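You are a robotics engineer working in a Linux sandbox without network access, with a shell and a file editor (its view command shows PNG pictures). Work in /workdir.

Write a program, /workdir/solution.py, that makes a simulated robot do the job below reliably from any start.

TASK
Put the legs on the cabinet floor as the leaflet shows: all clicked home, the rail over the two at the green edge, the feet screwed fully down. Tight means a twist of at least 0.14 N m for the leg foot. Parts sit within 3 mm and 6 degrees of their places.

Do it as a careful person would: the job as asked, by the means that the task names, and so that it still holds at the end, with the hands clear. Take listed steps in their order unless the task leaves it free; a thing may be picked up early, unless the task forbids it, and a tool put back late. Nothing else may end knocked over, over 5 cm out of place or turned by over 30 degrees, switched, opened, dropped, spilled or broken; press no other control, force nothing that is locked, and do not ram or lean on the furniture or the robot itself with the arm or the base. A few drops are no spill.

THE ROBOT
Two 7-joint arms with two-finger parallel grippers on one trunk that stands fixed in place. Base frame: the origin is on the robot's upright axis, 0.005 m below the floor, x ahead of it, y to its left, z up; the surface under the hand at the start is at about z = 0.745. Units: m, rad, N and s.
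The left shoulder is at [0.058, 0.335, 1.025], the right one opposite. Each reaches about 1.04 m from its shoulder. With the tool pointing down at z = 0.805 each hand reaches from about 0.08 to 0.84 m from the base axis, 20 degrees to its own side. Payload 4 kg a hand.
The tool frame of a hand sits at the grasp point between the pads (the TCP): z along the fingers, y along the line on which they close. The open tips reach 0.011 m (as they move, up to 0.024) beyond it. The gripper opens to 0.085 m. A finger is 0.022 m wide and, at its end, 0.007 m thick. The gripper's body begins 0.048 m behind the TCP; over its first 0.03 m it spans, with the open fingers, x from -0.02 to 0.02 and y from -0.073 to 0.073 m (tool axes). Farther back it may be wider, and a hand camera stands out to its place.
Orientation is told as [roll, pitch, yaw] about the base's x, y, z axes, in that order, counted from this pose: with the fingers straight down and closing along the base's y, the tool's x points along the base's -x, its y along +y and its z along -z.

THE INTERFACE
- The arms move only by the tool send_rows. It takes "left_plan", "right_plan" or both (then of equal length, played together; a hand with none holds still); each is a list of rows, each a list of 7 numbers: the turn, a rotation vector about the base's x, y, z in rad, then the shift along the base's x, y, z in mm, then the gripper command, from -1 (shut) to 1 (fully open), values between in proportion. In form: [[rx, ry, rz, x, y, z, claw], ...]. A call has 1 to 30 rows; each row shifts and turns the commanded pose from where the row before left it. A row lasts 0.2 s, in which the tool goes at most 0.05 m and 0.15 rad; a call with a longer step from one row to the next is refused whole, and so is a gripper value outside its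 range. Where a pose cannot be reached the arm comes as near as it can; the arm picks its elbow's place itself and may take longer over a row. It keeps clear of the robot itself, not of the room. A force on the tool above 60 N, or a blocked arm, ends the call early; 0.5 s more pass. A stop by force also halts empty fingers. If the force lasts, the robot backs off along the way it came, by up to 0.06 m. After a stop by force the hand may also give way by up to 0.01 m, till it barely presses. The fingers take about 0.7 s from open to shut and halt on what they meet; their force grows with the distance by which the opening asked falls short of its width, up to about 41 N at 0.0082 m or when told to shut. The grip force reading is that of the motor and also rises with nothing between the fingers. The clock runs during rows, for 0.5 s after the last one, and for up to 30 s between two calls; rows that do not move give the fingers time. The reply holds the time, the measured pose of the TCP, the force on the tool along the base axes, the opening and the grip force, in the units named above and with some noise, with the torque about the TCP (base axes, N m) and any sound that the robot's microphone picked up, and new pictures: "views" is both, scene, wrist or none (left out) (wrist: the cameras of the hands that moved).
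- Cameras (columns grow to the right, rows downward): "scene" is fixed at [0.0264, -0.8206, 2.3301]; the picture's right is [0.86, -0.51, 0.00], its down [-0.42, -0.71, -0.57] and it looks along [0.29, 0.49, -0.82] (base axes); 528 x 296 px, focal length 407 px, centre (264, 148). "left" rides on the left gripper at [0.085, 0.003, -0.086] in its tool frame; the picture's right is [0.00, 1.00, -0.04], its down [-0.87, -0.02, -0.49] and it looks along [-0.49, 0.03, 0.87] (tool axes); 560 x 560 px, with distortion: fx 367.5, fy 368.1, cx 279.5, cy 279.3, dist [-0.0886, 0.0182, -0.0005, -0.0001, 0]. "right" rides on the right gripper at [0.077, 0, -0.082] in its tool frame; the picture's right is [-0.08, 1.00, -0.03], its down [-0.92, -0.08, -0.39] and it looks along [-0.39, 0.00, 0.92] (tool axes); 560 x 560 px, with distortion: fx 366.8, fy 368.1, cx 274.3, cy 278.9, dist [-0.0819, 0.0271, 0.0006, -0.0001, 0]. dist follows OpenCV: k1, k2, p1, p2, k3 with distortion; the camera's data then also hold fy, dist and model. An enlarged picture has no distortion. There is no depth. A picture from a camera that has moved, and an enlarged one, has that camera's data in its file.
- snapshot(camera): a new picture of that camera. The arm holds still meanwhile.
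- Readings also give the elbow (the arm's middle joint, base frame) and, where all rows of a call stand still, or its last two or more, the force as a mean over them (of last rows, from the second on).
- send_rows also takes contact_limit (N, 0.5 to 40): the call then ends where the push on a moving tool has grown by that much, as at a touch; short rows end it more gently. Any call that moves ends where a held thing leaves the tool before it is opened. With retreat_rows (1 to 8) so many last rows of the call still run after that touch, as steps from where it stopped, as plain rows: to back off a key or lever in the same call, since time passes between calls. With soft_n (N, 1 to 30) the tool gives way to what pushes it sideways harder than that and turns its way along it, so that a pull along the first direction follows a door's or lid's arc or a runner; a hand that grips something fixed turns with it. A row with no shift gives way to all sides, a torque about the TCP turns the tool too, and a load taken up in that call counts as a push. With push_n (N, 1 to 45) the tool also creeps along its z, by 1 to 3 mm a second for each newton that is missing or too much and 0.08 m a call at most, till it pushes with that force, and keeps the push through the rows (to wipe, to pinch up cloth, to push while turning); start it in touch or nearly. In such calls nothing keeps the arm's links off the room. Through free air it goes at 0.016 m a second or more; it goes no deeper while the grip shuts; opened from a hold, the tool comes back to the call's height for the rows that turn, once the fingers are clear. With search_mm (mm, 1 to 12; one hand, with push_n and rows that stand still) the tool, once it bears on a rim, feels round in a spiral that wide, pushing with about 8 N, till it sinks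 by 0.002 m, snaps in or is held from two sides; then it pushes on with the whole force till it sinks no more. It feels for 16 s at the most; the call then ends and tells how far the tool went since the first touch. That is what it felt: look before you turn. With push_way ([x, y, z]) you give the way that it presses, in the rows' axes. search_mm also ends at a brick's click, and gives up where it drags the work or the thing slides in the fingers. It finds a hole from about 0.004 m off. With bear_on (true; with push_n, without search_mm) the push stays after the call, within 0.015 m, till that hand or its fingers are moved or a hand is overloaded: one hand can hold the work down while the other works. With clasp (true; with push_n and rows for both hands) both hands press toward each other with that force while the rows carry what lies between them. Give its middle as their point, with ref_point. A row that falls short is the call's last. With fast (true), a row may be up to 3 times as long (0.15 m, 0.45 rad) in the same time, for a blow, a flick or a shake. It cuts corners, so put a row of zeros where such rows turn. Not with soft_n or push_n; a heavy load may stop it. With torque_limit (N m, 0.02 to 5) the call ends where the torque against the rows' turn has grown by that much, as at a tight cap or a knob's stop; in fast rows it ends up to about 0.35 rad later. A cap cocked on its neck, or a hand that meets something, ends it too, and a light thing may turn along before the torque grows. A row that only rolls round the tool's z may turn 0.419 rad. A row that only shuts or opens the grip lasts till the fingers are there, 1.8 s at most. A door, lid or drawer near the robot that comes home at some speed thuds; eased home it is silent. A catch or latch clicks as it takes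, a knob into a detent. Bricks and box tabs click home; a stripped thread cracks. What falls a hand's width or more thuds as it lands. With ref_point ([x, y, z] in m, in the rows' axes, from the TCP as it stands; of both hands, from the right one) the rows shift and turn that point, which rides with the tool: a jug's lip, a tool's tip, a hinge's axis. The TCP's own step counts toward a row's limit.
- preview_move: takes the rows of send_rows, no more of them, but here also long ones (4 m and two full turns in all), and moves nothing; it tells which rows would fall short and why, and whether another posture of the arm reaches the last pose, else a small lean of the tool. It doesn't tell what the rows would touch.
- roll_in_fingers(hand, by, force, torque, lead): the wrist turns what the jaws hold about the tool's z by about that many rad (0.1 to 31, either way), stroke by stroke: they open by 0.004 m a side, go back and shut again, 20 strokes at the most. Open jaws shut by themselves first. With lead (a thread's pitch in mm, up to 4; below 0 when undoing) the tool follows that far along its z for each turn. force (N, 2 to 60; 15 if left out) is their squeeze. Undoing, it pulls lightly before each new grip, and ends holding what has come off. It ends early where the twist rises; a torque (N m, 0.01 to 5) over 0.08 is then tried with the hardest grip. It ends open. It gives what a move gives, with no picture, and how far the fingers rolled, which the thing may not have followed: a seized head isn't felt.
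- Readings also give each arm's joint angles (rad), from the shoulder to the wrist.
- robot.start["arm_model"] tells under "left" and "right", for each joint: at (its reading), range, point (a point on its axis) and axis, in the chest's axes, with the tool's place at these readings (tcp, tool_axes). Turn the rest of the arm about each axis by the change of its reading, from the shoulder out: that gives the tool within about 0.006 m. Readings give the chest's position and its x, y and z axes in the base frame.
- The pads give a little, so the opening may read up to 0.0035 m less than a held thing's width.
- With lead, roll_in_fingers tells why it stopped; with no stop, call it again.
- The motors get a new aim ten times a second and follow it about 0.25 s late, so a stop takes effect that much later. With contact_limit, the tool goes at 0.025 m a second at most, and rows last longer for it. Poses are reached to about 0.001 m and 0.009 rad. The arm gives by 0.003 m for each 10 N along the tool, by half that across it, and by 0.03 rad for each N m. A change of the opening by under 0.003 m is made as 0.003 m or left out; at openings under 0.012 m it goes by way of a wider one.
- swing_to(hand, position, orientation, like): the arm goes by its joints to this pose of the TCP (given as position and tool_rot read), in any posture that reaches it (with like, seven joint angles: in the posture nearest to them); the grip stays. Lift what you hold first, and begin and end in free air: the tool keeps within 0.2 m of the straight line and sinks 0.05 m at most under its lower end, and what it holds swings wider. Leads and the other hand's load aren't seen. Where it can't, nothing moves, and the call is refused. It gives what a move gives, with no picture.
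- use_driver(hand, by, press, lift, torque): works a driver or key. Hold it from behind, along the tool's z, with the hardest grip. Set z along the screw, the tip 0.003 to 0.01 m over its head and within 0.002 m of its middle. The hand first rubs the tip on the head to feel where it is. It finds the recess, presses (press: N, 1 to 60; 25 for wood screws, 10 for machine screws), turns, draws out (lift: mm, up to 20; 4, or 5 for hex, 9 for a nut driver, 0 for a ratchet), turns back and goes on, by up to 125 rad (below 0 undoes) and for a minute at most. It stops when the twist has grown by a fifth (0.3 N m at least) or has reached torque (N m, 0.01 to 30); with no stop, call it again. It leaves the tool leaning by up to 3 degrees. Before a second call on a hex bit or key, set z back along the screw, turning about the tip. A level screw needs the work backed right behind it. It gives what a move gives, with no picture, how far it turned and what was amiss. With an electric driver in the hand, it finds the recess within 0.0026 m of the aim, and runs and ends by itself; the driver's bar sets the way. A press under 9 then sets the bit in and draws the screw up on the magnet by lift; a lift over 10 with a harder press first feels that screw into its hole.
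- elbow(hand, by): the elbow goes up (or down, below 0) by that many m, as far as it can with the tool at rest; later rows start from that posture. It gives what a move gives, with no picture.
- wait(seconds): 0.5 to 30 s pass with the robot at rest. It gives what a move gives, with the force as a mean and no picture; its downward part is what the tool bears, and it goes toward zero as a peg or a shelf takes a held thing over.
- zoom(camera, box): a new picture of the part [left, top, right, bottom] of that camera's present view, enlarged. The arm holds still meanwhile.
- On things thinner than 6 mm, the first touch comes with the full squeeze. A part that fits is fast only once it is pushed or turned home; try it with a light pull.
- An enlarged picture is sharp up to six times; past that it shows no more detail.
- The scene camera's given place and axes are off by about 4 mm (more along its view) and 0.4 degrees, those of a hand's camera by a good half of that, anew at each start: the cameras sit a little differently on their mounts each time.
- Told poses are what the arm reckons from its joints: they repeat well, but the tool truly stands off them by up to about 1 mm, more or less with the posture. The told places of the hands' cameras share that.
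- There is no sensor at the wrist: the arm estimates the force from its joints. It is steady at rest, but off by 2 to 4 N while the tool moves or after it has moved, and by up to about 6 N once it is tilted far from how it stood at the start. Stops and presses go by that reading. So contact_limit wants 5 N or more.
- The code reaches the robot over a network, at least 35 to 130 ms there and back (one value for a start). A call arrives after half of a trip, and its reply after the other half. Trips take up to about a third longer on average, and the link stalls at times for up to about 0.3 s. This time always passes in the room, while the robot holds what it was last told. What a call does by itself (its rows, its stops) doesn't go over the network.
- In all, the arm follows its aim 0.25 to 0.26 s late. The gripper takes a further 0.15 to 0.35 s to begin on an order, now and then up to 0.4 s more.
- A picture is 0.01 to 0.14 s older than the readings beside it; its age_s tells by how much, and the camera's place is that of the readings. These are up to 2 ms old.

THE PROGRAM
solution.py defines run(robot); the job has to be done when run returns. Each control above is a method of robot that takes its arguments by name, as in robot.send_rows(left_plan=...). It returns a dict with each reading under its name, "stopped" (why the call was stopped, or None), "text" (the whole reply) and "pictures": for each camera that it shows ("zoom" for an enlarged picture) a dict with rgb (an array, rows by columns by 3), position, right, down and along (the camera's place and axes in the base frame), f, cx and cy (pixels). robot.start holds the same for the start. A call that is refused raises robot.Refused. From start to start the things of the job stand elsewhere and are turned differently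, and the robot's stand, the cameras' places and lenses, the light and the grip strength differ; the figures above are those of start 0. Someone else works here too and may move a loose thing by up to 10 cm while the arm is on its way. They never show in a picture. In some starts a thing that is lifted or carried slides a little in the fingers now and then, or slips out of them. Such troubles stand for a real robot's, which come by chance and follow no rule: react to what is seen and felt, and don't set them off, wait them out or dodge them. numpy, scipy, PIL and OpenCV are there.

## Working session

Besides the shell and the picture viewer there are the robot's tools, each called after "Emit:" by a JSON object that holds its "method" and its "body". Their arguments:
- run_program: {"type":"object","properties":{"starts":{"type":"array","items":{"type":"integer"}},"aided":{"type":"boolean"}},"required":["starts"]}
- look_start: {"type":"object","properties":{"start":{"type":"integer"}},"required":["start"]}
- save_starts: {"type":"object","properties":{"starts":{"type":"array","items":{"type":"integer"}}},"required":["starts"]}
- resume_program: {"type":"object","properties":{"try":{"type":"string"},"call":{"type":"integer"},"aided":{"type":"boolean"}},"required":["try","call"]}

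Start 0 reads:
time: 0.0
left_position: [0.4871, 0.241, 1.0475]
left_tool_rot: [0.0, -0.002, 0.0]
left_contact_force: [0.0, 0.0, 0.0]
left_torque: [0.0, 0.0, 0.0]
left_finger_gap: 0.0853
left_grip_force: 0.1
left_joint angles: [-0.37, 0.44, -0.878, 1.457, 0.339, 1.4, 2.623]
left_elbow: [0.2199, 0.4001, 1.4078]
right_position: [0.4992, -0.2165, 1.0578]
right_tool_rot: [0.002, -0.002, -0.005]
right_contact_force: [0.0, 0.0, 0.0]
right_torque: [0.0, 0.0, 0.0]
right_finger_gap: 0.0853
right_grip_force: 0.0
right_joint angles: [-0.374, 0.546, -1.07, 1.37, 0.473, 1.494, 2.471]
right_elbow: [0.256, -0.4162, 1.3869]
chest position: [-0.0001, -0.0001, 1.025]
chest axes: [[1.0, 0.0, 0.0], [0.0, 1.0, 0.0], [0.0, 0.0, 1.0]]
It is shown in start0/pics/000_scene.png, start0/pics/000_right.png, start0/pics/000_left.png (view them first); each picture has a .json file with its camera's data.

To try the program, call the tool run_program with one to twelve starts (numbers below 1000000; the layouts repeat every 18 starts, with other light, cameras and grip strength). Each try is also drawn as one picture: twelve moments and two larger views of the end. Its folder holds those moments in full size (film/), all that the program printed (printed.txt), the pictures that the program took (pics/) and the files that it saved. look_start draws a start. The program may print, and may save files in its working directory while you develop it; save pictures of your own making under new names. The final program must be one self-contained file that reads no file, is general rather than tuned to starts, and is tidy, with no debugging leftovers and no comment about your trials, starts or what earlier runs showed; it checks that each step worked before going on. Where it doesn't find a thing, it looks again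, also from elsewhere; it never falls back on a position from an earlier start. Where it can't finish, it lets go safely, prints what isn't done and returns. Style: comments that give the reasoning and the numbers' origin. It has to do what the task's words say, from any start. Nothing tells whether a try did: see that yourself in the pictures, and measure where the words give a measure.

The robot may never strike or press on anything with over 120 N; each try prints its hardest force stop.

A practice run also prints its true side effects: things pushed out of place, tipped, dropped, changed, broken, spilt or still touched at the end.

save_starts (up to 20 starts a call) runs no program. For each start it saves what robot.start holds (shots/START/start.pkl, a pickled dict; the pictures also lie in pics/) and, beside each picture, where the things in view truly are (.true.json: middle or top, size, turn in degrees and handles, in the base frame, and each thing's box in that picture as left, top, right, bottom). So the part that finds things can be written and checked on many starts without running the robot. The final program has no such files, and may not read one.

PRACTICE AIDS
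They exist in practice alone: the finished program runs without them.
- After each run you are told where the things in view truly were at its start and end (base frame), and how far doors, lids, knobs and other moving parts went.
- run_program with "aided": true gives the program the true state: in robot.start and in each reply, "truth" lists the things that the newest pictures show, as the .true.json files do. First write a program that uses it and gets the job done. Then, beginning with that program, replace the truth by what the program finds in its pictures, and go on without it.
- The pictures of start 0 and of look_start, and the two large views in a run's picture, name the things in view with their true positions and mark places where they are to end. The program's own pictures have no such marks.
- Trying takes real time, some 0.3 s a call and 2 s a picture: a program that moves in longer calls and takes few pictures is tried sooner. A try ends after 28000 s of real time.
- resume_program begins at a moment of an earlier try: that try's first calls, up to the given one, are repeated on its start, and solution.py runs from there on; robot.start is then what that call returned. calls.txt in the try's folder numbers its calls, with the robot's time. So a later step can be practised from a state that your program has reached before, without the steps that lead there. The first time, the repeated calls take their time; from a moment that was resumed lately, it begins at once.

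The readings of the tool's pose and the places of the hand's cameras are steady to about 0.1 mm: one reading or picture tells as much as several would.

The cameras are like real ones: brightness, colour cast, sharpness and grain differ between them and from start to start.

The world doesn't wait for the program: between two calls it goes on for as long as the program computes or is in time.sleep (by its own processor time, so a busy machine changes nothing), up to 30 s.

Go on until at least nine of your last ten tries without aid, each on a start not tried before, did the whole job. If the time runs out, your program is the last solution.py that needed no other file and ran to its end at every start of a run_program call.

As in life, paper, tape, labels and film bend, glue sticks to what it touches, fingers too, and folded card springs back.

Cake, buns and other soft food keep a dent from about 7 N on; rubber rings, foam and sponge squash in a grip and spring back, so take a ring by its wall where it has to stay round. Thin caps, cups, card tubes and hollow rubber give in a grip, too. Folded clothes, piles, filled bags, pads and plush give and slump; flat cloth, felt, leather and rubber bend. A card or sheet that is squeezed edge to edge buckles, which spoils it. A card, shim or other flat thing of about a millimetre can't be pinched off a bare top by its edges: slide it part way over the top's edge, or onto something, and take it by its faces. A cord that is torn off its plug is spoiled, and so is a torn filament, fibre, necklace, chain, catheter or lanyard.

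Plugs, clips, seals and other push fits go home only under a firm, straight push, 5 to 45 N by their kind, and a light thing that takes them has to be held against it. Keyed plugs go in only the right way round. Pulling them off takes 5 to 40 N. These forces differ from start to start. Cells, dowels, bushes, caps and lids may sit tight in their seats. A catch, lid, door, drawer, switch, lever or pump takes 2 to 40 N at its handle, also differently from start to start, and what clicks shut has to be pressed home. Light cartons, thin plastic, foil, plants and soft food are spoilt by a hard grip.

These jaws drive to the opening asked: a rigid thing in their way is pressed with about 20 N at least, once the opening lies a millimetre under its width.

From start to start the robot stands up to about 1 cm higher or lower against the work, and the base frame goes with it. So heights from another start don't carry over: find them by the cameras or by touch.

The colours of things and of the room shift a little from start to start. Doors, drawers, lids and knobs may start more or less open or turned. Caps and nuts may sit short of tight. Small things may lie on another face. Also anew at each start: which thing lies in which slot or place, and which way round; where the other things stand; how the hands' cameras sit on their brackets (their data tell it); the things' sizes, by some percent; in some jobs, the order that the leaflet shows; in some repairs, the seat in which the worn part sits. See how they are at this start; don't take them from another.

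```bash
cd /workdir; ls -laR . | head -50; cat start0/pics/*.json; nproc; free -g; python3 -c "import cv2, scipy, numpy; print(cv2.__version__, scipy.__version__, numpy.__version__)"
```

```text
.:
total 16
drwxr-xr-x  4 agent agent 4096 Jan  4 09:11 .
drwxr-xr-x 22 root  root  4096 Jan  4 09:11 ..
drwxr-xr-x  2 agent agent 4096 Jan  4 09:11 pics
drwxr-xr-x  3 agent agent 4096 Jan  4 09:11 start0

./pics:
total 8
drwxr-xr-x 2 agent agent 4096 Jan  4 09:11 .
drwxr-xr-x 4 agent agent 4096 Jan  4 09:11 ..

./start0:
total 12
drwxr-xr-x 3 agent agent 4096 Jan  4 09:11 .
drwxr-xr-x 4 agent agent 4096 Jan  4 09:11 ..
drwxr-xr-x 2 agent agent 4096 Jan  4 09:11 pics

./start0/pics:
total 1148
drwxr-xr-x 2 agent agent   4096 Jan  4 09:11 .
drwxr-xr-x 3 agent agent   4096 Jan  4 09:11 ..
-rw-r--r-- 1 agent agent    278 Jan  1  1970 000_left.json
-rw-r--r-- 1 agent agent 428963 Jan  1  1970 000_left.png
-rw-r--r-- 1 agent agent    279 Jan  1  1970 000_right.json
-rw-r--r-- 1 agent agent 411939 Jan  1  1970 000_right.png
-rw-r--r-- 1 agent agent    199 Jan  1  1970 000_scene.json
-rw-r--r-- 1 agent agent 310832 Jan  1  1970 000_scene.png
{"position": [0.4031, 0.2438, 1.1328], "right": [0.0013, 0.9994, 0.0355], "down": [0.8723, -0.0185, 0.4885], "along": [0.4889, 0.0304, -0.8718], "f": 367.5, "cx": 279.5, "cy": 279.3, "fy": 368.1, "dist": [-0.0886, 0.0182, -0.0005, -0.0001, 0], "model": "radial", "age_s": 0.029}{"position": [0.4221, -0.2177, 1.1393], "right": [0.0802, 0.9964, 0.0295], "down": [0.9172, -0.0853, 0.3894], "along": [0.3905, -0.0042, -0.9206], "f": 366.8, "cx": 274.3, "cy": 278.9, "fy": 368.1, "dist": [-0.0819, 0.0271, 0.0006, -0.0001, 0], "model": "radial", "age_s": 0.027}{"position": [0.0264, -0.8206, 2.3301], "right": [0.8596, -0.5109, 0.0], "down": [-0.4201, -0.7068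, -0.5692], "along": [0.2908, 0.4893, -0.8222], "f": 406.6, "cx": 264.0, "cy": 148.0, "age_s": 0.037}2
               total        used        free      shared  buff/cache   available
Mem:               3           0           3           0           0           3
Swap:              0           0           0
4.12.0 1.16.1 2.3.5
```

View /workdir/start0/pics/000_scene.png

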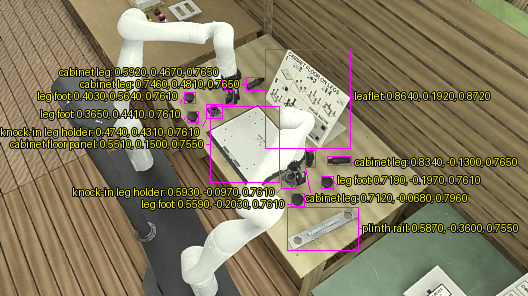

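View /workdir/start0/pics/000_right.png

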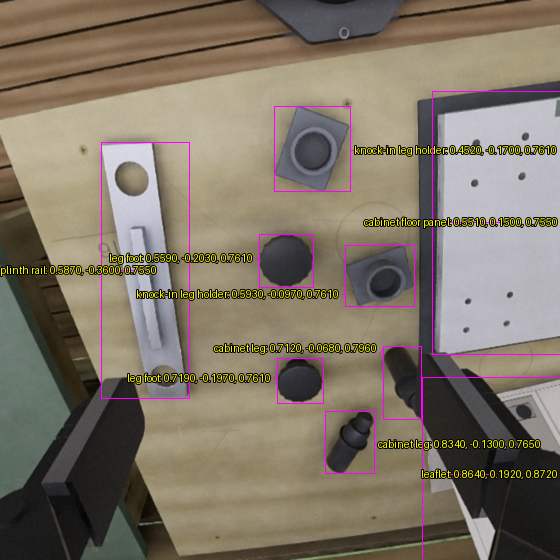

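View /workdir/start0/pics/000_left.png

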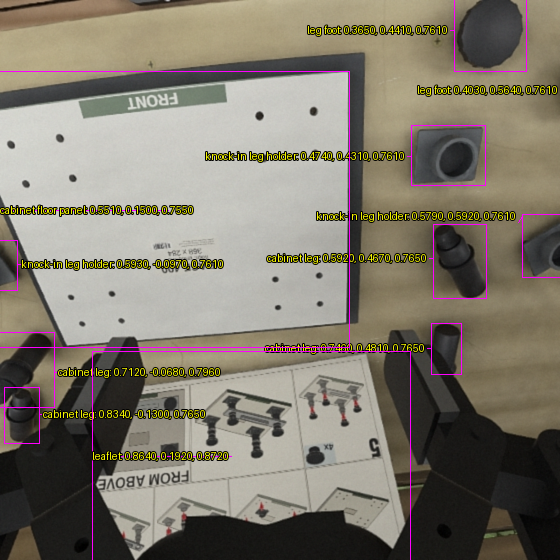

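Emit:
{"method": "save_starts", "body": {"starts": [0,1,2,3,4,5,6,7,8,9,10,11,12,13,14,15,16,17]}}

```text
shots/0: start.pkl, pics/000_scene.true.json, pics/000_right.true.json, pics/000_left.true.json
shots/1: start.pkl, pics/000_scene.true.json, pics/000_right.true.json, pics/000_left.true.json
shots/2: start.pkl, pics/000_scene.true.json, pics/000_right.true.json, pics/000_left.true.json
shots/3: start.pkl, pics/000_scene.true.json, pics/000_right.true.json, pics/000_left.true.json
shots/4: start.pkl, pics/000_scene.true.json, pics/000_right.true.json, pics/000_left.true.json
shots/5: start.pkl, pics/000_scene.true.json, pics/000_right.true.json, pics/000_left.true.json
shots/6: start.pkl, pics/000_scene.true.json, pics/000_right.true.json, pics/000_left.true.json
shots/7: start.pkl, pics/000_scene.true.json, pics/000_right.true.json, pics/000_left.true.json
shots/8: start.pkl, pics/000_scene.true.json, pics/000_right.true.json, pics/000_left.true.json
shots/9: start.pkl, pics/000_scene.true.json, pics/000_right.true.json, pics/000_left.true.json
shots/10: start.pkl, pics/000_scene.true.json, pics/000_right.true.json, pics/000_left.true.json
shots/11: start.pkl, pics/000_scene.true.json, pics/000_right.true.json, pics/000_left.true.json
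shots/12: start.pkl, pics/000_scene.true.json, pics/000_right.true.json, pics/000_left.true.json
shots/13: start.pkl, pics/000_scene.true.json, pics/000_right.true.json, pics/000_left.true.json
shots/14: start.pkl, pics/000_scene.true.json, pics/000_right.true.json, pics/000_left.true.json
shots/15: start.pkl, pics/000_scene.true.json, pics/000_right.true.json, pics/000_left.true.json
shots/16: start.pkl, pics/000_scene.true.json, pics/000_right.true.json, pics/000_left.true.json
shots/17: start.pkl, pics/000_scene.true.json, pics/000_right.true.json, pics/000_left.true.json
```

```bash
cd /workdir; ls shots/0 shots/0/pics; cat shots/0/pics/000_scene.true.json; echo; python3 -c "
import pickle
d=pickle.load(open('shots/0/start.pkl','rb'))
for k,v in d.items():
    if k!='pictures': print(k,':',v)
for k,v in d['pictures'].items(): print(k,{a:(b if a!='rgb' else (b.shape,b.dtype)) for a,b in v.items()})
"
```

```text
shots/0:
pics
start.pkl

shots/0/pics:
000_left.json
000_left.png
000_left.true.json
000_right.json
000_right.png
000_right.true.json
000_scene.json
000_scene.png
000_scene.true.json
{"time_s": 0.0, "things": [{"name": "plinth rail", "centre": [0.587, -0.36, 0.755], "size": [0.314, 0.051, 0.021], "yaw": 177.0, "tilt": 0, "foot_top_z": [0.745, 0.765], "box": [287, 207, 358, 250]}, {"name": "knock-in leg holder", "centre": [0.593, -0.097, 0.761], "size": [0.069, 0.055, 0.033], "yaw": -74.0, "tilt": 0, "foot_top_z": [0.745, 0.778], "box": [281, 171, 295, 188]}, {"name": "knock-in leg holder", "centre": [0.452, -0.17, 0.761], "size": [0.069, 0.055, 0.033], "yaw": -23.0, "tilt": 0, "foot_top_z": [0.745, 0.778]}, {"name": "knock-in leg holder", "centre": [0.579, 0.592, 0.761], "size": [0.069, 0.055, 0.033], "yaw": -55.0, "tilt": 0, "foot_top_z": [0.745, 0.778]}, {"name":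 "knock-in leg holder", "centre": [0.474, 0.431, 0.761], "size": [0.069, 0.055, 0.033], "yaw": -87.0, "tilt": 0, "foot_top_z": [0.745, 0.778], "box": [206, 104, 222, 118]}, {"name": "cabinet leg", "centre": [0.746, 0.481, 0.765], "size": [0.041, 0.041, 0.103], "yaw": -178.0, "tilt": 86, "foot_top_z": [0.74, 0.789], "box": [246, 77, 265, 90]}, {"name": "cabinet leg", "centre": [0.712, -0.068, 0.796], "size": [0.041, 0.041, 0.103], "yaw": -75.0, "tilt": 0, "foot_top_z": [0.745, 0.848], "box": [305, 150, 315, 167]}, {"name": "cabinet leg", "centre": [0.592, 0.467, 0.765], "size": [0.041, 0.041, 0.103], "yaw": 37.0, "tilt": 86, "foot_top_z": [0.74, 0.789], "box": [225, 90, 233, 104]}, {"name": "cabinet leg", "centre": [0.834, -0.13, 0.765], "size": [0.041, 0.041, 0.103], "yaw": -23.0, "tilt": 86, "foot_top_z": [0.74, 0.789], "box": [327, 156, 351, 165]}, {"name": "leg foot", "centre": [0.559, -0.203, 0.761], "size": [0.055, 0.055, 0.033], "yaw": 117.0, "tilt": 0, "foot_top_z": [0.745, 0.778], "box": [291, 193, 304, 206]}, {"name": "leg foot", "centre": [0.365, 0.441, 0.761], "size": [0.055, 0.055, 0.033], "yaw": -82.0, "tilt": 0, "foot_top_z": [0.745, 0.778], "box": [187, 111, 198, 122]}, {"name": "leg foot", "centre": [0.403, 0.564, 0.761], "size": [0.055, 0.055, 0.033], "yaw": 22.0, "tilt": 0, "foot_top_z": [0.745, 0.778], "box": [184, 92, 195, 103]}, {"name": "leg foot", "centre": [0.719, -0.197, 0.761], "size": [0.055, 0.055, 0.033], "yaw": -176.0, "tilt": 0, "foot_top_z": [0.745, 0.778], "box": [321, 176, 333, 188]}, {"name": "cabinet floor panel", "centre": [0.551, 0.15, 0.755], "size": [0.361, 0.278, 0.016], "yaw": -86.0, "tilt": 0, "foot_top_z": [0.748, 0.763], "box": [210, 106, 279, 182]}, {"name": "leaflet", "centre": [0.864, 0.192, 0.872], "size": [0.403, 0.185, 0.255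], "yaw": -81.0, "tilt": 0, "foot_top_z": [0.745, 0.999], "box": [265, 49, 350, 148]}]}
stopped : None
text : time: 0.0
left_position: [0.4871, 0.241, 1.0475]
left_tool_rot: [0.0, -0.002, 0.0]
left_contact_force: [0.0, 0.0, 0.0]
left_torque: [0.0, 0.0, 0.0]
left_finger_gap: 0.0853
left_grip_force: 0.1
left_joint angles: [-0.37, 0.44, -0.878, 1.457, 0.339, 1.4, 2.623]
left_elbow: [0.2199, 0.4001, 1.4078]
right_position: [0.4992, -0.2165, 1.0578]
right_tool_rot: [0.002, -0.002, -0.005]
right_contact_force: [0.0, 0.0, 0.0]
right_torque: [0.0, 0.0, 0.0]
right_finger_gap: 0.0853
right_grip_force: 0.0
right_joint angles: [-0.374, 0.546, -1.07, 1.37, 0.473, 1.494, 2.471]
right_elbow: [0.256, -0.4162, 1.3869]
chest position: [-0.0001, -0.0001, 1.025]
chest axes: [[1.0, 0.0, 0.0], [0.0, 1.0, 0.0], [0.0, 0.0, 1.0]]
time : 0.0
left_position : [0.4871, 0.241, 1.0475]
left_tool_rot : [0.0, -0.002, 0.0]
left_contact_force : [0.0, 0.0, 0.0]
left_torque : [0.0, 0.0, 0.0]
left_finger_gap : 0.0853
left_grip_force : 0.1
left_joint angles : [-0.37, 0.44, -0.878, 1.457, 0.339, 1.4, 2.623]
left_elbow : [0.2199, 0.4001, 1.4078]
right_position : [0.4992, -0.2165, 1.0578]
right_tool_rot : [0.002, -0.002, -0.005]
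right_contact_force : [0.0, 0.0, 0.0]
right_torque : [0.0, 0.0, 0.0]
right_finger_gap : 0.0853
right_grip_force : 0.0
right_joint angles : [-0.374, 0.546, -1.07, 1.37, 0.473, 1.494, 2.471]
right_elbow : [0.256, -0.4162, 1.3869]
chest position : [-0.0001, -0.0001, 1.025]
chest axes : [[1.0, 0.0, 0.0], [0.0, 1.0, 0.0], [0.0, 0.0, 1.0]]
arm_model : {'left': {'at': [-0.36931, 0.44, -0.8772, 1.457, 0.33877, 1.40063, 2.62393], 'range': [[-3.05433, 3.05433], [-2.19911, 2.19911], [-3.05433, 3.05433], [0.03491, 2.53073], [-3.05433, 3.05433], [-2.04204, 2.04204], [-3.05433, 3.05433]], 'point': [[0.06, 0.33, -0.1284], [0.0581, 0.335, 0.0], [0.1393, 0.3733, 0.1903], [0.2202, 0.4002, 0.3828], [0.3961, 0.2932, 0.3499], [0.4868, 0.2414, 0.3322], [0.487, 0.2411, 0.1647]], 'axis': [[0.0, 0.0, -1.0], [-0.3609, 0.9326, 0.0], [0.3972, 0.1537, 0.9048], [0.4181, 0.8473, -0.3275], [0.8568, -0.4876, -0.1677], [0.4946, 0.8691, 0.0001], [0.0015, -0.0007, -1.0]], 'slides': [False, False, False, False, False, False, False], 'tcp': [0.4872, 0.241, 0.0227], 'tool_axes': [[-1.0, -0.0003, -0.0015], [-0.0003, 1.0, -0.0007], [0.0015, -0.0007, -1.0]]}, 'right': {'at': [-0.37298, 0.54559, -1.06954, 1.36973, 0.47298, 1.49418, 2.47051], 'range': [[-3.05433, 3.05433], [-2.19911, 2.19911], [-3.05433, 3.05433], [0.03491, 2.53073], [-3.05433, 3.05433], [-2.04204, 2.04204], [-3.05433, 3.05433]], 'point': [[0.06, -0.33, -0.1284], [0.058, -0.335, 0.0], [0.1574, -0.3807, 0.1798], [0.2557, -0.4159, 0.3626], [0.4159, -0.2829, 0.3501], [0.4989, -0.2176, 0.3423], [0.499, -0.217, 0.1749]], 'axis': [[0.0, 0.0, 1.0], [0.3643, 0.9313, 0.0], [-0.4833, 0.1891, -0.8548], [-0.5231, 0.7206, 0.4551], [-0.7844, -0.6159, 0.0736], [-0.6175, 0.7865, 0.0008], [-0.0017, -0.0024, 1.0]], 'slides': [False, False, False, False, False, False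, False], 'tcp': [0.4993, -0.2167, 0.0328], 'tool_axes': [[-1.0, 0.0054, -0.0017], [0.0054, 1.0, 0.0024], [0.0017, 0.0024, -1.0]]}}
scene {'position': array([ 0.0264, -0.8206,  2.3301]), 'right': array([ 0.8596, -0.5109,  0.    ]), 'down': array([-0.4201, -0.7068, -0.5692]), 'along': array([ 0.2908,  0.4893, -0.8222]), 'f': 406.6, 'cx': 264.0, 'cy': 148.0, 'age_s': 0.037, 'rgb': ((296, 528, 3), dtype('uint8'))}
right {'position': array([ 0.4221, -0.2177,  1.1393]), 'right': array([0.0802, 0.9964, 0.0295]), 'down': array([ 0.9172, -0.0853,  0.3894]), 'along': array([ 0.3905, -0.0042, -0.9206]), 'f': 366.8, 'cx': 274.3, 'cy': 278.9, 'fy': 368.1, 'dist': array([-0.0819,  0.0271,  0.0006, -0.0001,  0.    ]), 'model': 'radial', 'age_s': 0.027, 'rgb': ((560, 560, 3), dtype('uint8'))}
left {'position': array([0.4031, 0.2438, 1.1328]), 'right': array([0.0013, 0.9994, 0.0355]), 'down': array([ 0.8723, -0.0185,  0.4885]), 'along': array([ 0.4889,  0.0304, -0.8718]), 'f': 367.5, 'cx': 279.5, 'cy': 279.3, 'fy': 368.1, 'dist': array([-0.0886,  0.0182, -0.0005, -0.0001,  0.    ]), 'model': 'radial', 'age_s': 0.029, 'rgb': ((560, 560, 3), dtype('uint8'))}
```

```bash
cd /workdir; mkdir -p tmp; python3 -c "
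import pickle,numpy as np,cv2
ims=[]
for s in range(18):
    d=pickle.load(open(f'shots/{s}/start.pkl','rb'))
    im=np.ascontiguousarray(d['pictures']['scene']['rgb'][:,:,::-1]); cv2.putText(im,str(s),(5,25),0,0.8,(0,0,255),2); ims.append(im)
cv2.imwrite('tmp/scenes1.png',np.vstack([np.hstack(ims[i*3:i*3+3]) for i in range(3)]))
cv2.imwrite('tmp/scenes2.png',np.vstack([np.hstack(ims[i*3:i*3+3]) for i in range(3,6)]))
"
```

```text
(no output)
```

View /workdir/tmp/scenes1.png

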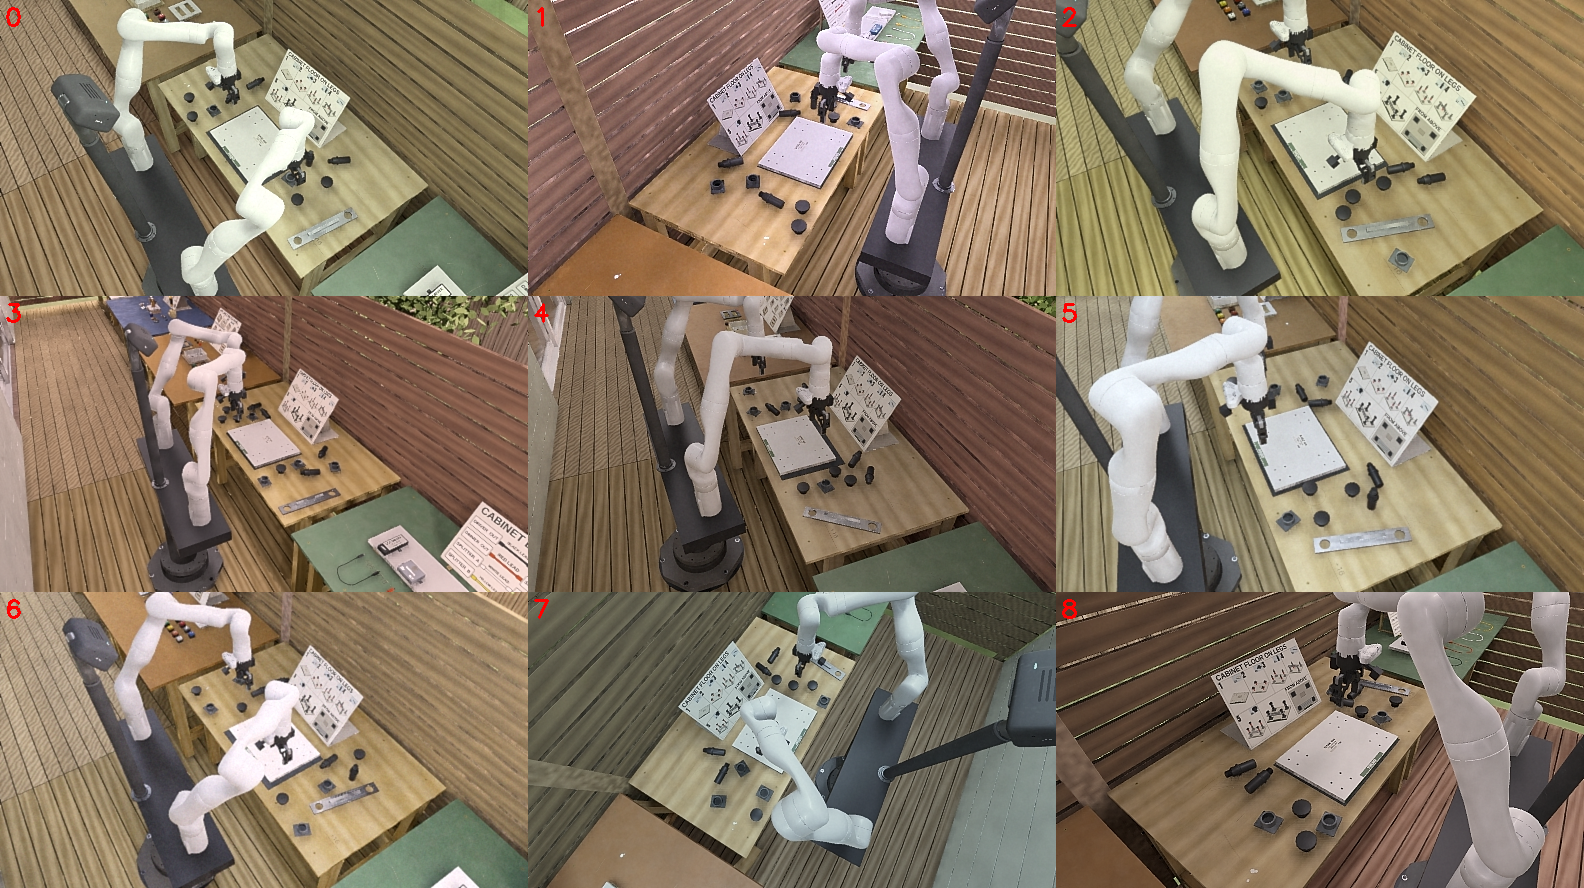

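View /workdir/tmp/scenes2.png

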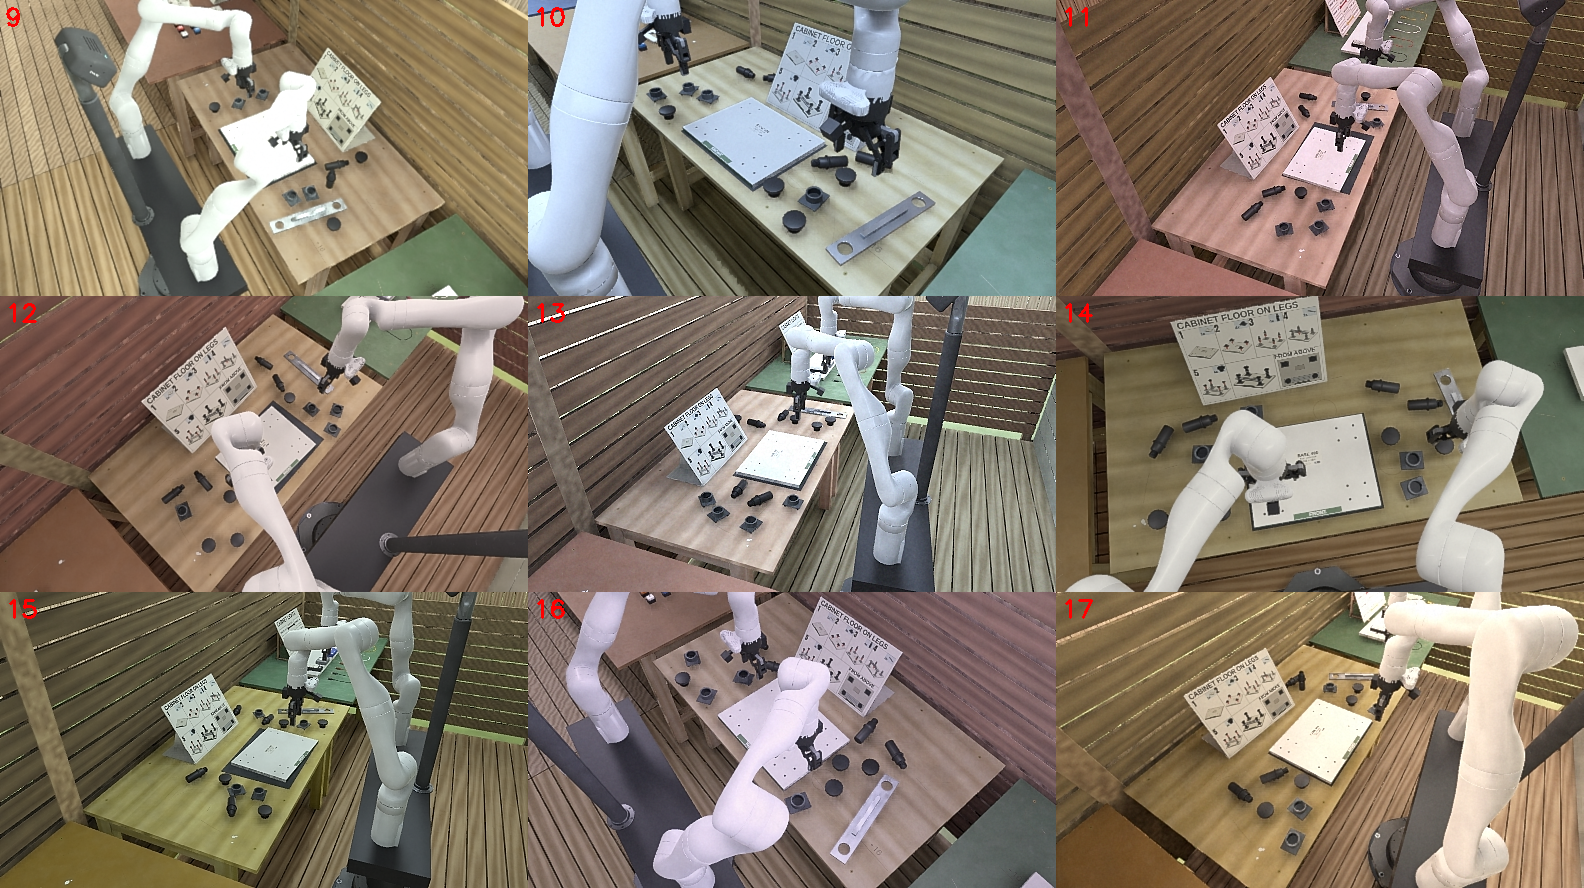

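```bash
cd /workdir; cat > tmp/tr.py <<'E'
import json,pickle,sys
def truth(s):
    out=[];seen=set()
    for c in ('scene','left','right'):
        for t in json.load(open(f'/workdir/shots/{s}/pics/000_{c}.true.json'))['things']:
            k=(t['name'],tuple(t['centre']))
            if k not in seen: seen.add(k); out.append(t)
    return out
if __name__=='__main__':
  for s in range(18):
    T=truth(s); d=pickle.load(open(f'shots/{s}/start.pkl','rb'))
    print('==',s,len(T),d['left_position'],d['right_position'],d['chest position'][2])
    for n in ['cabinet floor panel','leaflet','plinth rail','knock-in leg holder','cabinet leg','leg foot']:
        L=[t for t in T if t['name']==n]
        print('  ',n[-6:],L[0]['size'],L[0]['foot_top_z'],' '.join('(%.2f,%.2f|%d,%d)'%(t['centre'][0],t['centre'][1],t['yaw'],t['tilt']) for t in L))
    o=[t['name'] for t in T if t['name'] not in ['cabinet floor panel','leaflet','plinth rail','knock-in leg holder','cabinet leg','leg foot']]
    if o: print(o)
E
python3 tmp/tr.py
```

```text
== 0 15 [0.4871, 0.241, 1.0475] [0.4992, -0.2165, 1.0578] 1.025
    panel [0.361, 0.278, 0.016] [0.748, 0.763] (0.55,0.15|-86,0)
   eaflet [0.403, 0.185, 0.255] [0.745, 0.999] (0.86,0.19|-81,0)
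   h rail [0.314, 0.051, 0.021] [0.745, 0.765] (0.59,-0.36|177,0)
   holder [0.069, 0.055, 0.033] [0.745, 0.778] (0.59,-0.10|-74,0) (0.45,-0.17|-23,0) (0.58,0.59|-55,0) (0.47,0.43|-87,0)
   et leg [0.041, 0.041, 0.103] [0.74, 0.789] (0.75,0.48|-178,86) (0.71,-0.07|-75,0) (0.59,0.47|37,86) (0.83,-0.13|-23,86)
   g foot [0.055, 0.055, 0.033] [0.745, 0.778] (0.56,-0.20|117,0) (0.36,0.44|-82,0) (0.40,0.56|22,0) (0.72,-0.20|-176,0)
== 1 14 [0.4354, 0.1488, 1.0644] [0.4824, -0.2506, 1.0563] 1.0249
    panel [0.39, 0.301, 0.017] [0.741, 0.758] (0.56,0.03|-92,0)Traceback (most recent call last):
  File "/workdir/tmp/tr.py", line 15, in <module>
    print('  ',n[-6:],L[0]['size'],L[0]['foot_top_z'],' '.join('(%.2f,%.2f|%d,%d)'%(t['centre'][0],t['centre'][1],t['yaw'],t['tilt']) for t in L))
                      ~^^^
IndexError: list index out of range
```

```bash
cd /workdir; sed -i "s/        print('  ',n\[-6:\]/        if L: print('  ',n[-6:]/" tmp/tr.py; python3 tmp/tr.py
```

```text
== 0 15 [0.4871, 0.241, 1.0475] [0.4992, -0.2165, 1.0578] 1.025
    panel [0.361, 0.278, 0.016] [0.748, 0.763] (0.55,0.15|-86,0)
   eaflet [0.403, 0.185, 0.255] [0.745, 0.999] (0.86,0.19|-81,0)
   h rail [0.314, 0.051, 0.021] [0.745, 0.765] (0.59,-0.36|177,0)
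   holder [0.069, 0.055, 0.033] [0.745, 0.778] (0.59,-0.10|-74,0) (0.45,-0.17|-23,0) (0.58,0.59|-55,0) (0.47,0.43|-87,0)
   et leg [0.041, 0.041, 0.103] [0.74, 0.789] (0.75,0.48|-178,86) (0.71,-0.07|-75,0) (0.59,0.47|37,86) (0.83,-0.13|-23,86)
   g foot [0.055, 0.055, 0.033] [0.745, 0.778] (0.56,-0.20|117,0) (0.36,0.44|-82,0) (0.40,0.56|22,0) (0.72,-0.20|-176,0)
== 1 14 [0.4354, 0.1488, 1.0644] [0.4824, -0.2506, 1.0563] 1.0249
    panel [0.39, 0.301, 0.017] [0.741, 0.758] (0.56,0.03|-92,0)
   h rail [0.339, 0.055, 0.022] [0.738, 0.76] (0.56,-0.43|-6,0)
   holder [0.074, 0.059, 0.036] [0.738, 0.774] (0.78,-0.33|-66,0) (0.42,-0.25|173,0) (0.68,0.33|-62,0) (0.80,0.42|126,0)
   et leg [0.044, 0.044, 0.111] [0.734, 0.786] (0.83,0.27|-134,86) (0.74,-0.17|97,86) (0.56,0.39|174,86) (0.66,-0.30|-75,0)
   g foot [0.059, 0.059, 0.036] [0.738, 0.774] (0.41,0.47|168,0) (0.57,-0.32|129,0) (0.43,0.38|62,0) (0.53,-0.23|18,0)
== 2 14 [0.5424, 0.0318, 1.0718] [0.4623, -0.4241, 1.0324] 1.0248
    panel [0.363, 0.28, 0.016] [0.751, 0.767] (0.57,-0.12|-93,0)
   h rail [0.315, 0.051, 0.021] [0.748, 0.769] (0.54,-0.53|-23,0)
   holder [0.069, 0.055, 0.033] [0.748, 0.782] (0.60,0.30|149,0) (0.50,-0.65|-69,0) (0.49,0.30|90,0) (0.55,0.19|-12,0)
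   et leg [0.041, 0.041, 0.103] [0.744, 0.793] (0.84,0.13|42,86) (0.73,-0.37|159,86) (0.73,0.20|111,86) (0.79,-0.47|-18,86)
   g foot [0.055, 0.055, 0.033] [0.748, 0.782] (0.45,0.20|11,0) (0.63,-0.39|-87,0) (0.50,-0.38|-107,0) (0.44,-0.41|34,0)
== 3 14 [0.5059, 0.2778, 1.0173] [0.3734, -0.0455, 1.0893] 1.0248
    panel [0.38, 0.294, 0.017] [0.749, 0.766] (0.58,0.09|-88,0)
   h rail [0.331, 0.054, 0.022] [0.746, 0.768] (0.59,-0.46|179,0)
   holder [0.072, 0.058, 0.035] [0.746, 0.782] (0.84,-0.29|68,0) (0.44,-0.24|88,0) (0.64,0.35|-77,0) (0.67,-0.19|-175,0)
   et leg [0.043, 0.043, 0.109] [0.742, 0.793] (0.73,0.35|-88,86) (0.84,-0.17|39,86) (0.70,0.46|14,86) (0.69,-0.28|-15,86)
   g foot [0.058, 0.058, 0.035] [0.746, 0.782] (0.52,0.50|5,0) (0.56,-0.20|-103,0) (0.54,0.37|-85,0) (0.45,0.40|84,0)
== 4 14 [0.4518, 0.0844, 1.0841] [0.5031, -0.4087, 1.087] 1.0248
    panel [0.357, 0.276, 0.016] [0.745, 0.761] (0.54,-0.11|-94,0)
   h rail [0.311, 0.05, 0.02] [0.742, 0.763] (0.52,-0.62|-41,0)
   holder [0.068, 0.054, 0.033] [0.742, 0.775] (0.45,0.21|-55,0) (0.63,0.18|-122,0) (0.49,0.40|159,0) (0.54,-0.43|-85,0)
   et leg [0.041, 0.041, 0.102] [0.738, 0.786] (0.55,0.18|-75,86) (0.75,-0.34|-146,86) (0.79,0.28|-104,86) (0.74,-0.47|50,86)
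   g foot [0.054, 0.054, 0.033] [0.742, 0.775] (0.73,0.18|41,0) (0.62,-0.38|3,0) (0.45,-0.41|179,0) (0.65,-0.46|-10,0)
== 5 14 [0.501, 0.2109, 1.0236] [0.4239, -0.1801, 1.0946] 1.0247
    panel [0.366, 0.282, 0.016] [0.749, 0.765] (0.57,0.04|-84,0)
   h rail [0.318, 0.052, 0.021] [0.746, 0.767] (0.67,-0.43|170,0)
   holder [0.07, 0.056, 0.034] [0.746, 0.78] (0.46,0.38|60,0) (0.46,-0.29|25,0) (0.57,0.40|70,0) (0.80,0.39|-120,0)
   et leg [0.042, 0.042, 0.104] [0.745, 0.789] (0.74,0.24|168,89) (0.81,-0.20|-90,86) (0.68,0.34|-86,86) (0.75,-0.32|-96,0)
   g foot [0.056, 0.056, 0.034] [0.746, 0.78] (0.40,0.50|149,0) (0.71,-0.24|-76,0) (0.56,-0.19|-169,0) (0.57,-0.32|163,0)
== 6 15 [0.5279, 0.1282, 1.0268] [0.4445, -0.3122, 1.0627] 1.0247
    panel [0.363, 0.28, 0.016] [0.742, 0.758] (0.59,-0.04|-87,0)
   eaflet [0.415, 0.19, 0.262] [0.739, 1.001] (0.90,0.02|-90,0)
   h rail [0.315, 0.051, 0.021] [0.739, 0.76] (0.70,-0.46|-8,0)
   holder [0.069, 0.055, 0.034] [0.739, 0.773] (0.42,0.30|103,0) (0.65,0.42|114,0) (0.67,-0.38|-173,0) (0.46,-0.50|-23,0)
   et leg [0.041, 0.041, 0.104] [0.735, 0.784] (0.83,0.29|166,86) (0.74,-0.28|12,86) (0.70,0.28|-179,86) (0.79,-0.39|-96,0)
   g foot [0.055, 0.055, 0.034] [0.739, 0.773] (0.41,0.45|67,0) (0.56,0.22|-92,0) (0.46,-0.34|-174,0) (0.89,-0.31|16,0)
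== 7 15 [0.5153, 0.1742, 0.9862] [0.5428, -0.2243, 0.9821] 1.0246
    panel [0.394, 0.304, 0.017] [0.741, 0.758] (0.57,0.04|-93,0)
   eaflet [0.412, 0.189, 0.26] [0.738, 0.999] (0.88,0.01|-94,0)
   h rail [0.343, 0.056, 0.023] [0.738, 0.761] (0.54,-0.47|168,0)
   holder [0.075, 0.06, 0.036] [0.738, 0.775] (0.65,0.50|-156,0) (0.41,-0.23|-89,0) (0.62,0.31|-29,0) (0.46,0.37|-1,0)
   et leg [0.045, 0.045, 0.113] [0.734, 0.787] (0.80,0.30|-160,86) (0.81,-0.26|-16,86) (0.70,0.38|90,86) (0.80,-0.38|87,86)
   g foot [0.06, 0.06, 0.036] [0.738, 0.775] (0.45,0.47|-17,0) (0.71,-0.23|-118,0) (0.50,-0.29|97,0) (0.60,-0.24|-99,0)
== 8 14 [0.5375, 0.0784, 1.0316] [0.4449, -0.3126, 1.0869] 1.0248
    panel [0.383, 0.296, 0.017] [0.741, 0.757] (0.58,0.03|-94,0)
   h rail [0.333, 0.054, 0.022] [0.738, 0.76] (0.67,-0.48|9,0)
   holder [0.073, 0.058, 0.035] [0.738, 0.773] (0.45,0.32|-81,0) (0.53,-0.24|-120,0) (0.81,-0.32|-77,0) (0.60,0.41|8,0)
   et leg [0.044, 0.044, 0.109] [0.733, 0.785] (0.82,0.31|-111,86) (0.73,-0.25|-165,86) (0.73,0.31|84,86) (0.71,-0.35|85,86)
   g foot [0.058, 0.058, 0.035] [0.738, 0.773] (0.47,0.41|38,0) (0.54,0.33|10,0) (0.62,-0.22|101,0) (0.53,-0.38|129,0)
== 9 14 [0.5202, 0.1588, 1.0297] [0.4875, -0.2409, 1.0662] 1.0248
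    panel [0.373, 0.287, 0.016] [0.741, 0.757] (0.56,0.05|-93,0)
   h rail [0.324, 0.053, 0.021] [0.738, 0.759] (0.52,-0.35|-11,0)
   holder [0.071, 0.057, 0.034] [0.738, 0.773] (0.72,0.34|40,0) (0.50,-0.25|-89,0) (0.59,0.35|42,0) (0.58,-0.27|-107,0)
   et leg [0.043, 0.043, 0.106] [0.734, 0.784] (0.82,0.23|179,86) (0.76,-0.22|160,86) (0.86,0.34|32,86) (0.68,-0.28|-75,0)
   g foot [0.057, 0.057, 0.034] [0.738, 0.773] (0.47,0.38|-117,0) (0.57,-0.44|92,0) (0.67,0.46|28,0) (0.88,-0.24|19,0)
== 10 14 [0.4537, 0.073, 1.0267] [0.5267, -0.515, 1.0277] 1.0247
    panel [0.384, 0.296, 0.017] [0.748, 0.765] (0.62,-0.01|-88,0)
   h rail [0.334, 0.054, 0.022] [0.745, 0.767] (0.66,-0.53|174,0)
   holder [0.073, 0.058, 0.035] [0.745, 0.781] (0.50,0.45|-92,0) (0.64,0.30|-67,0) (0.61,0.40|-143,0) (0.58,-0.36|-169,0)
   et leg [0.044, 0.044, 0.11] [0.741, 0.793] (0.93,0.24|-31,86) (0.71,-0.28|-30,86) (0.87,0.37|92,86) (0.82,-0.37|109,86)
   g foot [0.058, 0.058, 0.035] [0.745, 0.781] (0.48,-0.39|175,0) (0.47,0.29|30,0) (0.52,-0.26|107,0) (0.70,-0.36|-92,0)
== 11 14 [0.4988, 0.2169, 0.997] [0.505, -0.2015, 1.0436] 1.0246
    panel [0.34, 0.262, 0.015] [0.745, 0.759] (0.62,0.08|-93,0)
   h rail [0.295, 0.048, 0.019] [0.742, 0.761] (0.58,-0.36|12,0)
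   holder [0.065, 0.052, 0.031] [0.742, 0.773] (0.53,0.34|36,0) (0.46,-0.24|-142,0) (0.63,0.51|32,0) (0.51,0.45|-126,0)
   et leg [0.039, 0.039, 0.097] [0.738, 0.783] (0.75,0.35|38,86) (0.83,-0.20|-44,86) (0.79,0.47|68,86) (0.86,-0.33|-3,86)
   g foot [0.052, 0.052, 0.031] [0.742, 0.773] (0.64,0.32|102,0) (0.63,-0.19|-100,0) (0.56,-0.26|-120,0) (0.57,-0.43|-96,0)
== 12 14 [0.5021, 0.2086, 1.0433] [0.5149, -0.2617, 0.9932] 1.0248
    panel [0.356, 0.275, 0.015] [0.734, 0.749] (0.57,0.04|-92,0)
   h rail [0.31, 0.05, 0.02] [0.731, 0.751] (0.70,-0.42|-5,0)
   holder [0.068, 0.054, 0.033] [0.731, 0.764] (0.55,-0.26|-2,0) (0.41,-0.24|-170,0) (0.65,0.46|158,0) (0.46,-0.34|111,0)
   et leg [0.041, 0.041, 0.102] [0.726, 0.775] (0.68,0.32|175,86) (0.76,-0.26|-25,86) (0.73,0.44|81,86) (0.89,-0.30|-173,86)
   g foot [0.054, 0.054, 0.033] [0.731, 0.764] (0.47,0.48|-30,0) (0.40,0.39|-118,0) (0.54,0.29|34,0) (0.66,-0.23|114,0)
== 13 14 [0.4514, -0.0866, 1.0257] [0.3988, -0.4238, 1.0977] 1.0249
    panel [0.371, 0.286, 0.016] [0.752, 0.768] (0.54,-0.14|-97,0)
   h rail [0.322, 0.052, 0.021] [0.749, 0.77] (0.47,-0.62|-5,0)
   holder [0.071, 0.056, 0.034] [0.749, 0.783] (0.42,0.16|171,0) (0.76,0.22|127,0) (0.55,0.31|68,0) (0.68,0.29|56,0)
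   et leg [0.042, 0.042, 0.106] [0.745, 0.794] (0.55,0.18|-128,86) (0.74,-0.39|-20,86) (0.65,0.14|-96,86) (0.63,-0.51|-97,86)
   g foot [0.056, 0.056, 0.034] [0.749, 0.783] (0.38,-0.51|135,0) (0.56,-0.48|-159,0) (0.86,-0.41|-129,0) (0.44,-0.43|-176,0)
== 14 14 [0.4547, 0.0666, 1.0524] [0.5043, -0.3725, 1.0239] 1.0248
    panel [0.378, 0.292, 0.016] [0.751, 0.768] (0.53,-0.02|-87,0)
   h rail [0.329, 0.053, 0.022] [0.748, 0.77] (0.64,-0.52|-169,0)
   holder [0.072, 0.058, 0.035] [0.748, 0.783] (0.62,0.30|84,0) (0.43,-0.32|-80,0) (0.73,0.15|-92,0) (0.52,-0.33|-94,0)
   et leg [0.043, 0.043, 0.108] [0.744, 0.795] (0.72,0.31|101,86) (0.77,-0.28|-105,86) (0.67,0.43|-30,86) (0.69,-0.41|85,86)
   g foot [0.058, 0.058, 0.035] [0.748, 0.783] (0.43,0.44|62,0) (0.60,-0.28|173,0) (0.43,0.26|99,0) (0.55,-0.43|-101,0)
== 15 14 [0.4567, 0.0567, 0.9964] [0.4377, -0.4253, 1.087] 1.025
    panel [0.343, 0.265, 0.015] [0.739, 0.754] (0.57,-0.05|-100,0)
   h rail [0.298, 0.049, 0.02] [0.736, 0.756] (0.54,-0.49|19,0)
   holder [0.065, 0.052, 0.032] [0.736, 0.768] (0.54,0.26|96,0) (0.63,0.26|38,0) (0.76,-0.37|-50,0) (0.51,-0.33|73,0)
   et leg [0.039, 0.039, 0.098] [0.732, 0.778] (0.82,0.22|62,86) (0.69,-0.31|-98,86) (0.61,0.37|-67,86) (0.88,-0.36|-81,86)
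   g foot [0.052, 0.052, 0.032] [0.736, 0.768] (0.48,0.35|68,0) (0.70,0.22|-137,0) (0.42,-0.36|131,0) (0.60,-0.30|34,0)
== 16 15 [0.5358, 0.089, 1.0091] [0.454, -0.2993, 1.0661] 1.0248
    panel [0.398, 0.307, 0.017] [0.748, 0.765] (0.57,-0.02|-86,0)
   eaflet [0.397, 0.182, 0.251] [0.745, 0.996] (0.92,0.05|-83,0)
   h rail [0.346, 0.056, 0.023] [0.745, 0.768] (0.60,-0.46|19,0)
   holder [0.076, 0.061, 0.037] [0.745, 0.782] (0.46,0.49|74,0) (0.45,-0.30|-15,0) (0.58,0.27|-52,0) (0.42,0.28|37,0)
   et leg [0.045, 0.045, 0.114] [0.741, 0.794] (0.72,0.24|-52,86) (0.82,-0.21|-166,86) (0.74,0.40|92,86) (0.83,-0.35|75,86)
   g foot [0.061, 0.061, 0.037] [0.745, 0.782] (0.57,-0.33|-64,0) (0.65,-0.27|-77,0) (0.38,0.40|4,0) (0.72,-0.34|-79,0)
== 17 14 [0.3742, -0.0368, 1.0014] [0.4994, -0.5626, 0.9867] 1.0245
    panel [0.384, 0.297, 0.017] [0.74, 0.757] (0.60,-0.04|-95,0)
   h rail [0.334, 0.054, 0.022] [0.737, 0.759] (0.61,-0.53|25,0)
   holder [0.073, 0.059, 0.036] [0.737, 0.773] (0.52,0.30|-11,0) (0.44,-0.31|-109,0) (0.71,-0.36|-160,0) (0.49,0.41|-88,0)
   et leg [0.044, 0.044, 0.11] [0.733, 0.784] (0.68,0.23|49,86) (0.91,-0.32|-103,86) (0.74,0.35|-11,86) (0.84,-0.30|-96,0)
   g foot [0.059, 0.059, 0.036] [0.737, 0.773] (0.57,-0.30|-2,0) (0.56,0.21|-173,0) (0.62,0.37|83,0) (0.57,-0.41|-88,0)
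```

```bash
cd /workdir; cat > lib0.py <<'E'
import numpy as np, cv2, pickle
from scipy.spatial.transform import Rotation as Rot
R0=np.diag([-1.,1,-1])
def rpy2R(r): return Rot.from_euler('xyz',r).as_matrix()@R0
def R2rpy(R): return Rot.from_matrix(R@R0.T).as_euler('xyz')
class B:
    def __init__(s,robot):
        s.r=robot; s.last=robot.start; s.n=0
    def pose(s,h): return np.array(s.last[h+'_position']), rpy2R(s.last[h+'_tool_rot'])
    def call(s,name,**k):
        o=getattr(s.r,name)(**k)
        if 'left_position' in o: s.last=o
        return o
    def move(s,h,p,R=None,claw=1,step=0.045,rstep=0.14,**k):
        p0,Ra=s.pose(h)
        if R is None: R=Ra
        d=np.array(p)-p0; rv=Rot.from_matrix(R@Ra.T).as_rotvec()
        n=int(max(1,np.ceil(np.linalg.norm(d)/step),np.ceil(np.linalg.norm(rv)/rstep)))
        row=list(rv/n)+list(d/n*1000)+[claw]
        while n>0:
            o=s.call('send_rows',**{h+'_plan':[row]*min(n,30)},**k); n-=30
            if o['stopped']: print('stopped',o['stopped']); break
        return o
    def snap(s,h,name,box=None):
        if box is None: o=s.call('snapshot',camera=h); p=o['pictures'][h]
        else: o=s.call('zoom',camera=h,box=box); p=o['pictures']['zoom']
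        pickle.dump((p,{k:v for k,v in s.last.items() if k!='pictures'},o.get('truth')),open(name+'.pkl','wb'))
        cv2.imwrite(name+'.png',p['rgb'][:,:,::-1])
        return o
def project(p,X):
    d=np.atleast_2d(X)-p['position']; x=d@p['right']/(d@p['along']); y=d@p['down']/(d@p['along'])
    if 'dist' in p:
        k1,k2,p1,p2,k3=p['dist']; r=x*x+y*y; g=1+k1*r+k2*r*r+k3*r**3
        x,y=x*g+2*p1*x*y+p2*(r+2*x*x),y*g+p1*(r+2*y*y)+2*p2*x*y
    return np.stack([p['cx']+p['f']*x,p['cy']+p.get('fy',p['f'])*y],-1)
E
cat lib0.py > solution.py; cat >> solution.py <<'E'
def run(robot):
    b=B(robot)
    print(robot.start['truth'])
    o=b.move('left',[0.62,0.17,1.0],rpy2R([0,-0.6,0.1]))
    print(o['text'])
    o=b.snap('left','leaf'); print(o['text'], o.keys())
    for i,bx in enumerate([[40,100,290,350],[270,100,520,350],[40,250,290,500],[270,250,520,500]]):
        o=b.snap('left','leaf%d'%i,bx)
    print(o['text'],{k:(v if k!='rgb' else v.shape) for k,v in o['pictures']['zoom'].items()})
    b.move('right',[0.50,-0.15,0.87],rpy2R([0,-0.5,0]))
    o=b.snap('right','parts')
    p=o['pictures']['right']
    for i,X in enumerate([[0.593,-0.097,0.761],[0.712,-0.068,0.796],[0.834,-0.13,0.765],[0.719,-0.197,0.761],[0.559,-0.203,0.761]]):
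        u,v=project(p,np.array(X))[0]
        b.snap('right','part%d'%i,[int(u-65),int(v-65),int(u+65),int(v+65)])
E
```

```text
(no output)
```

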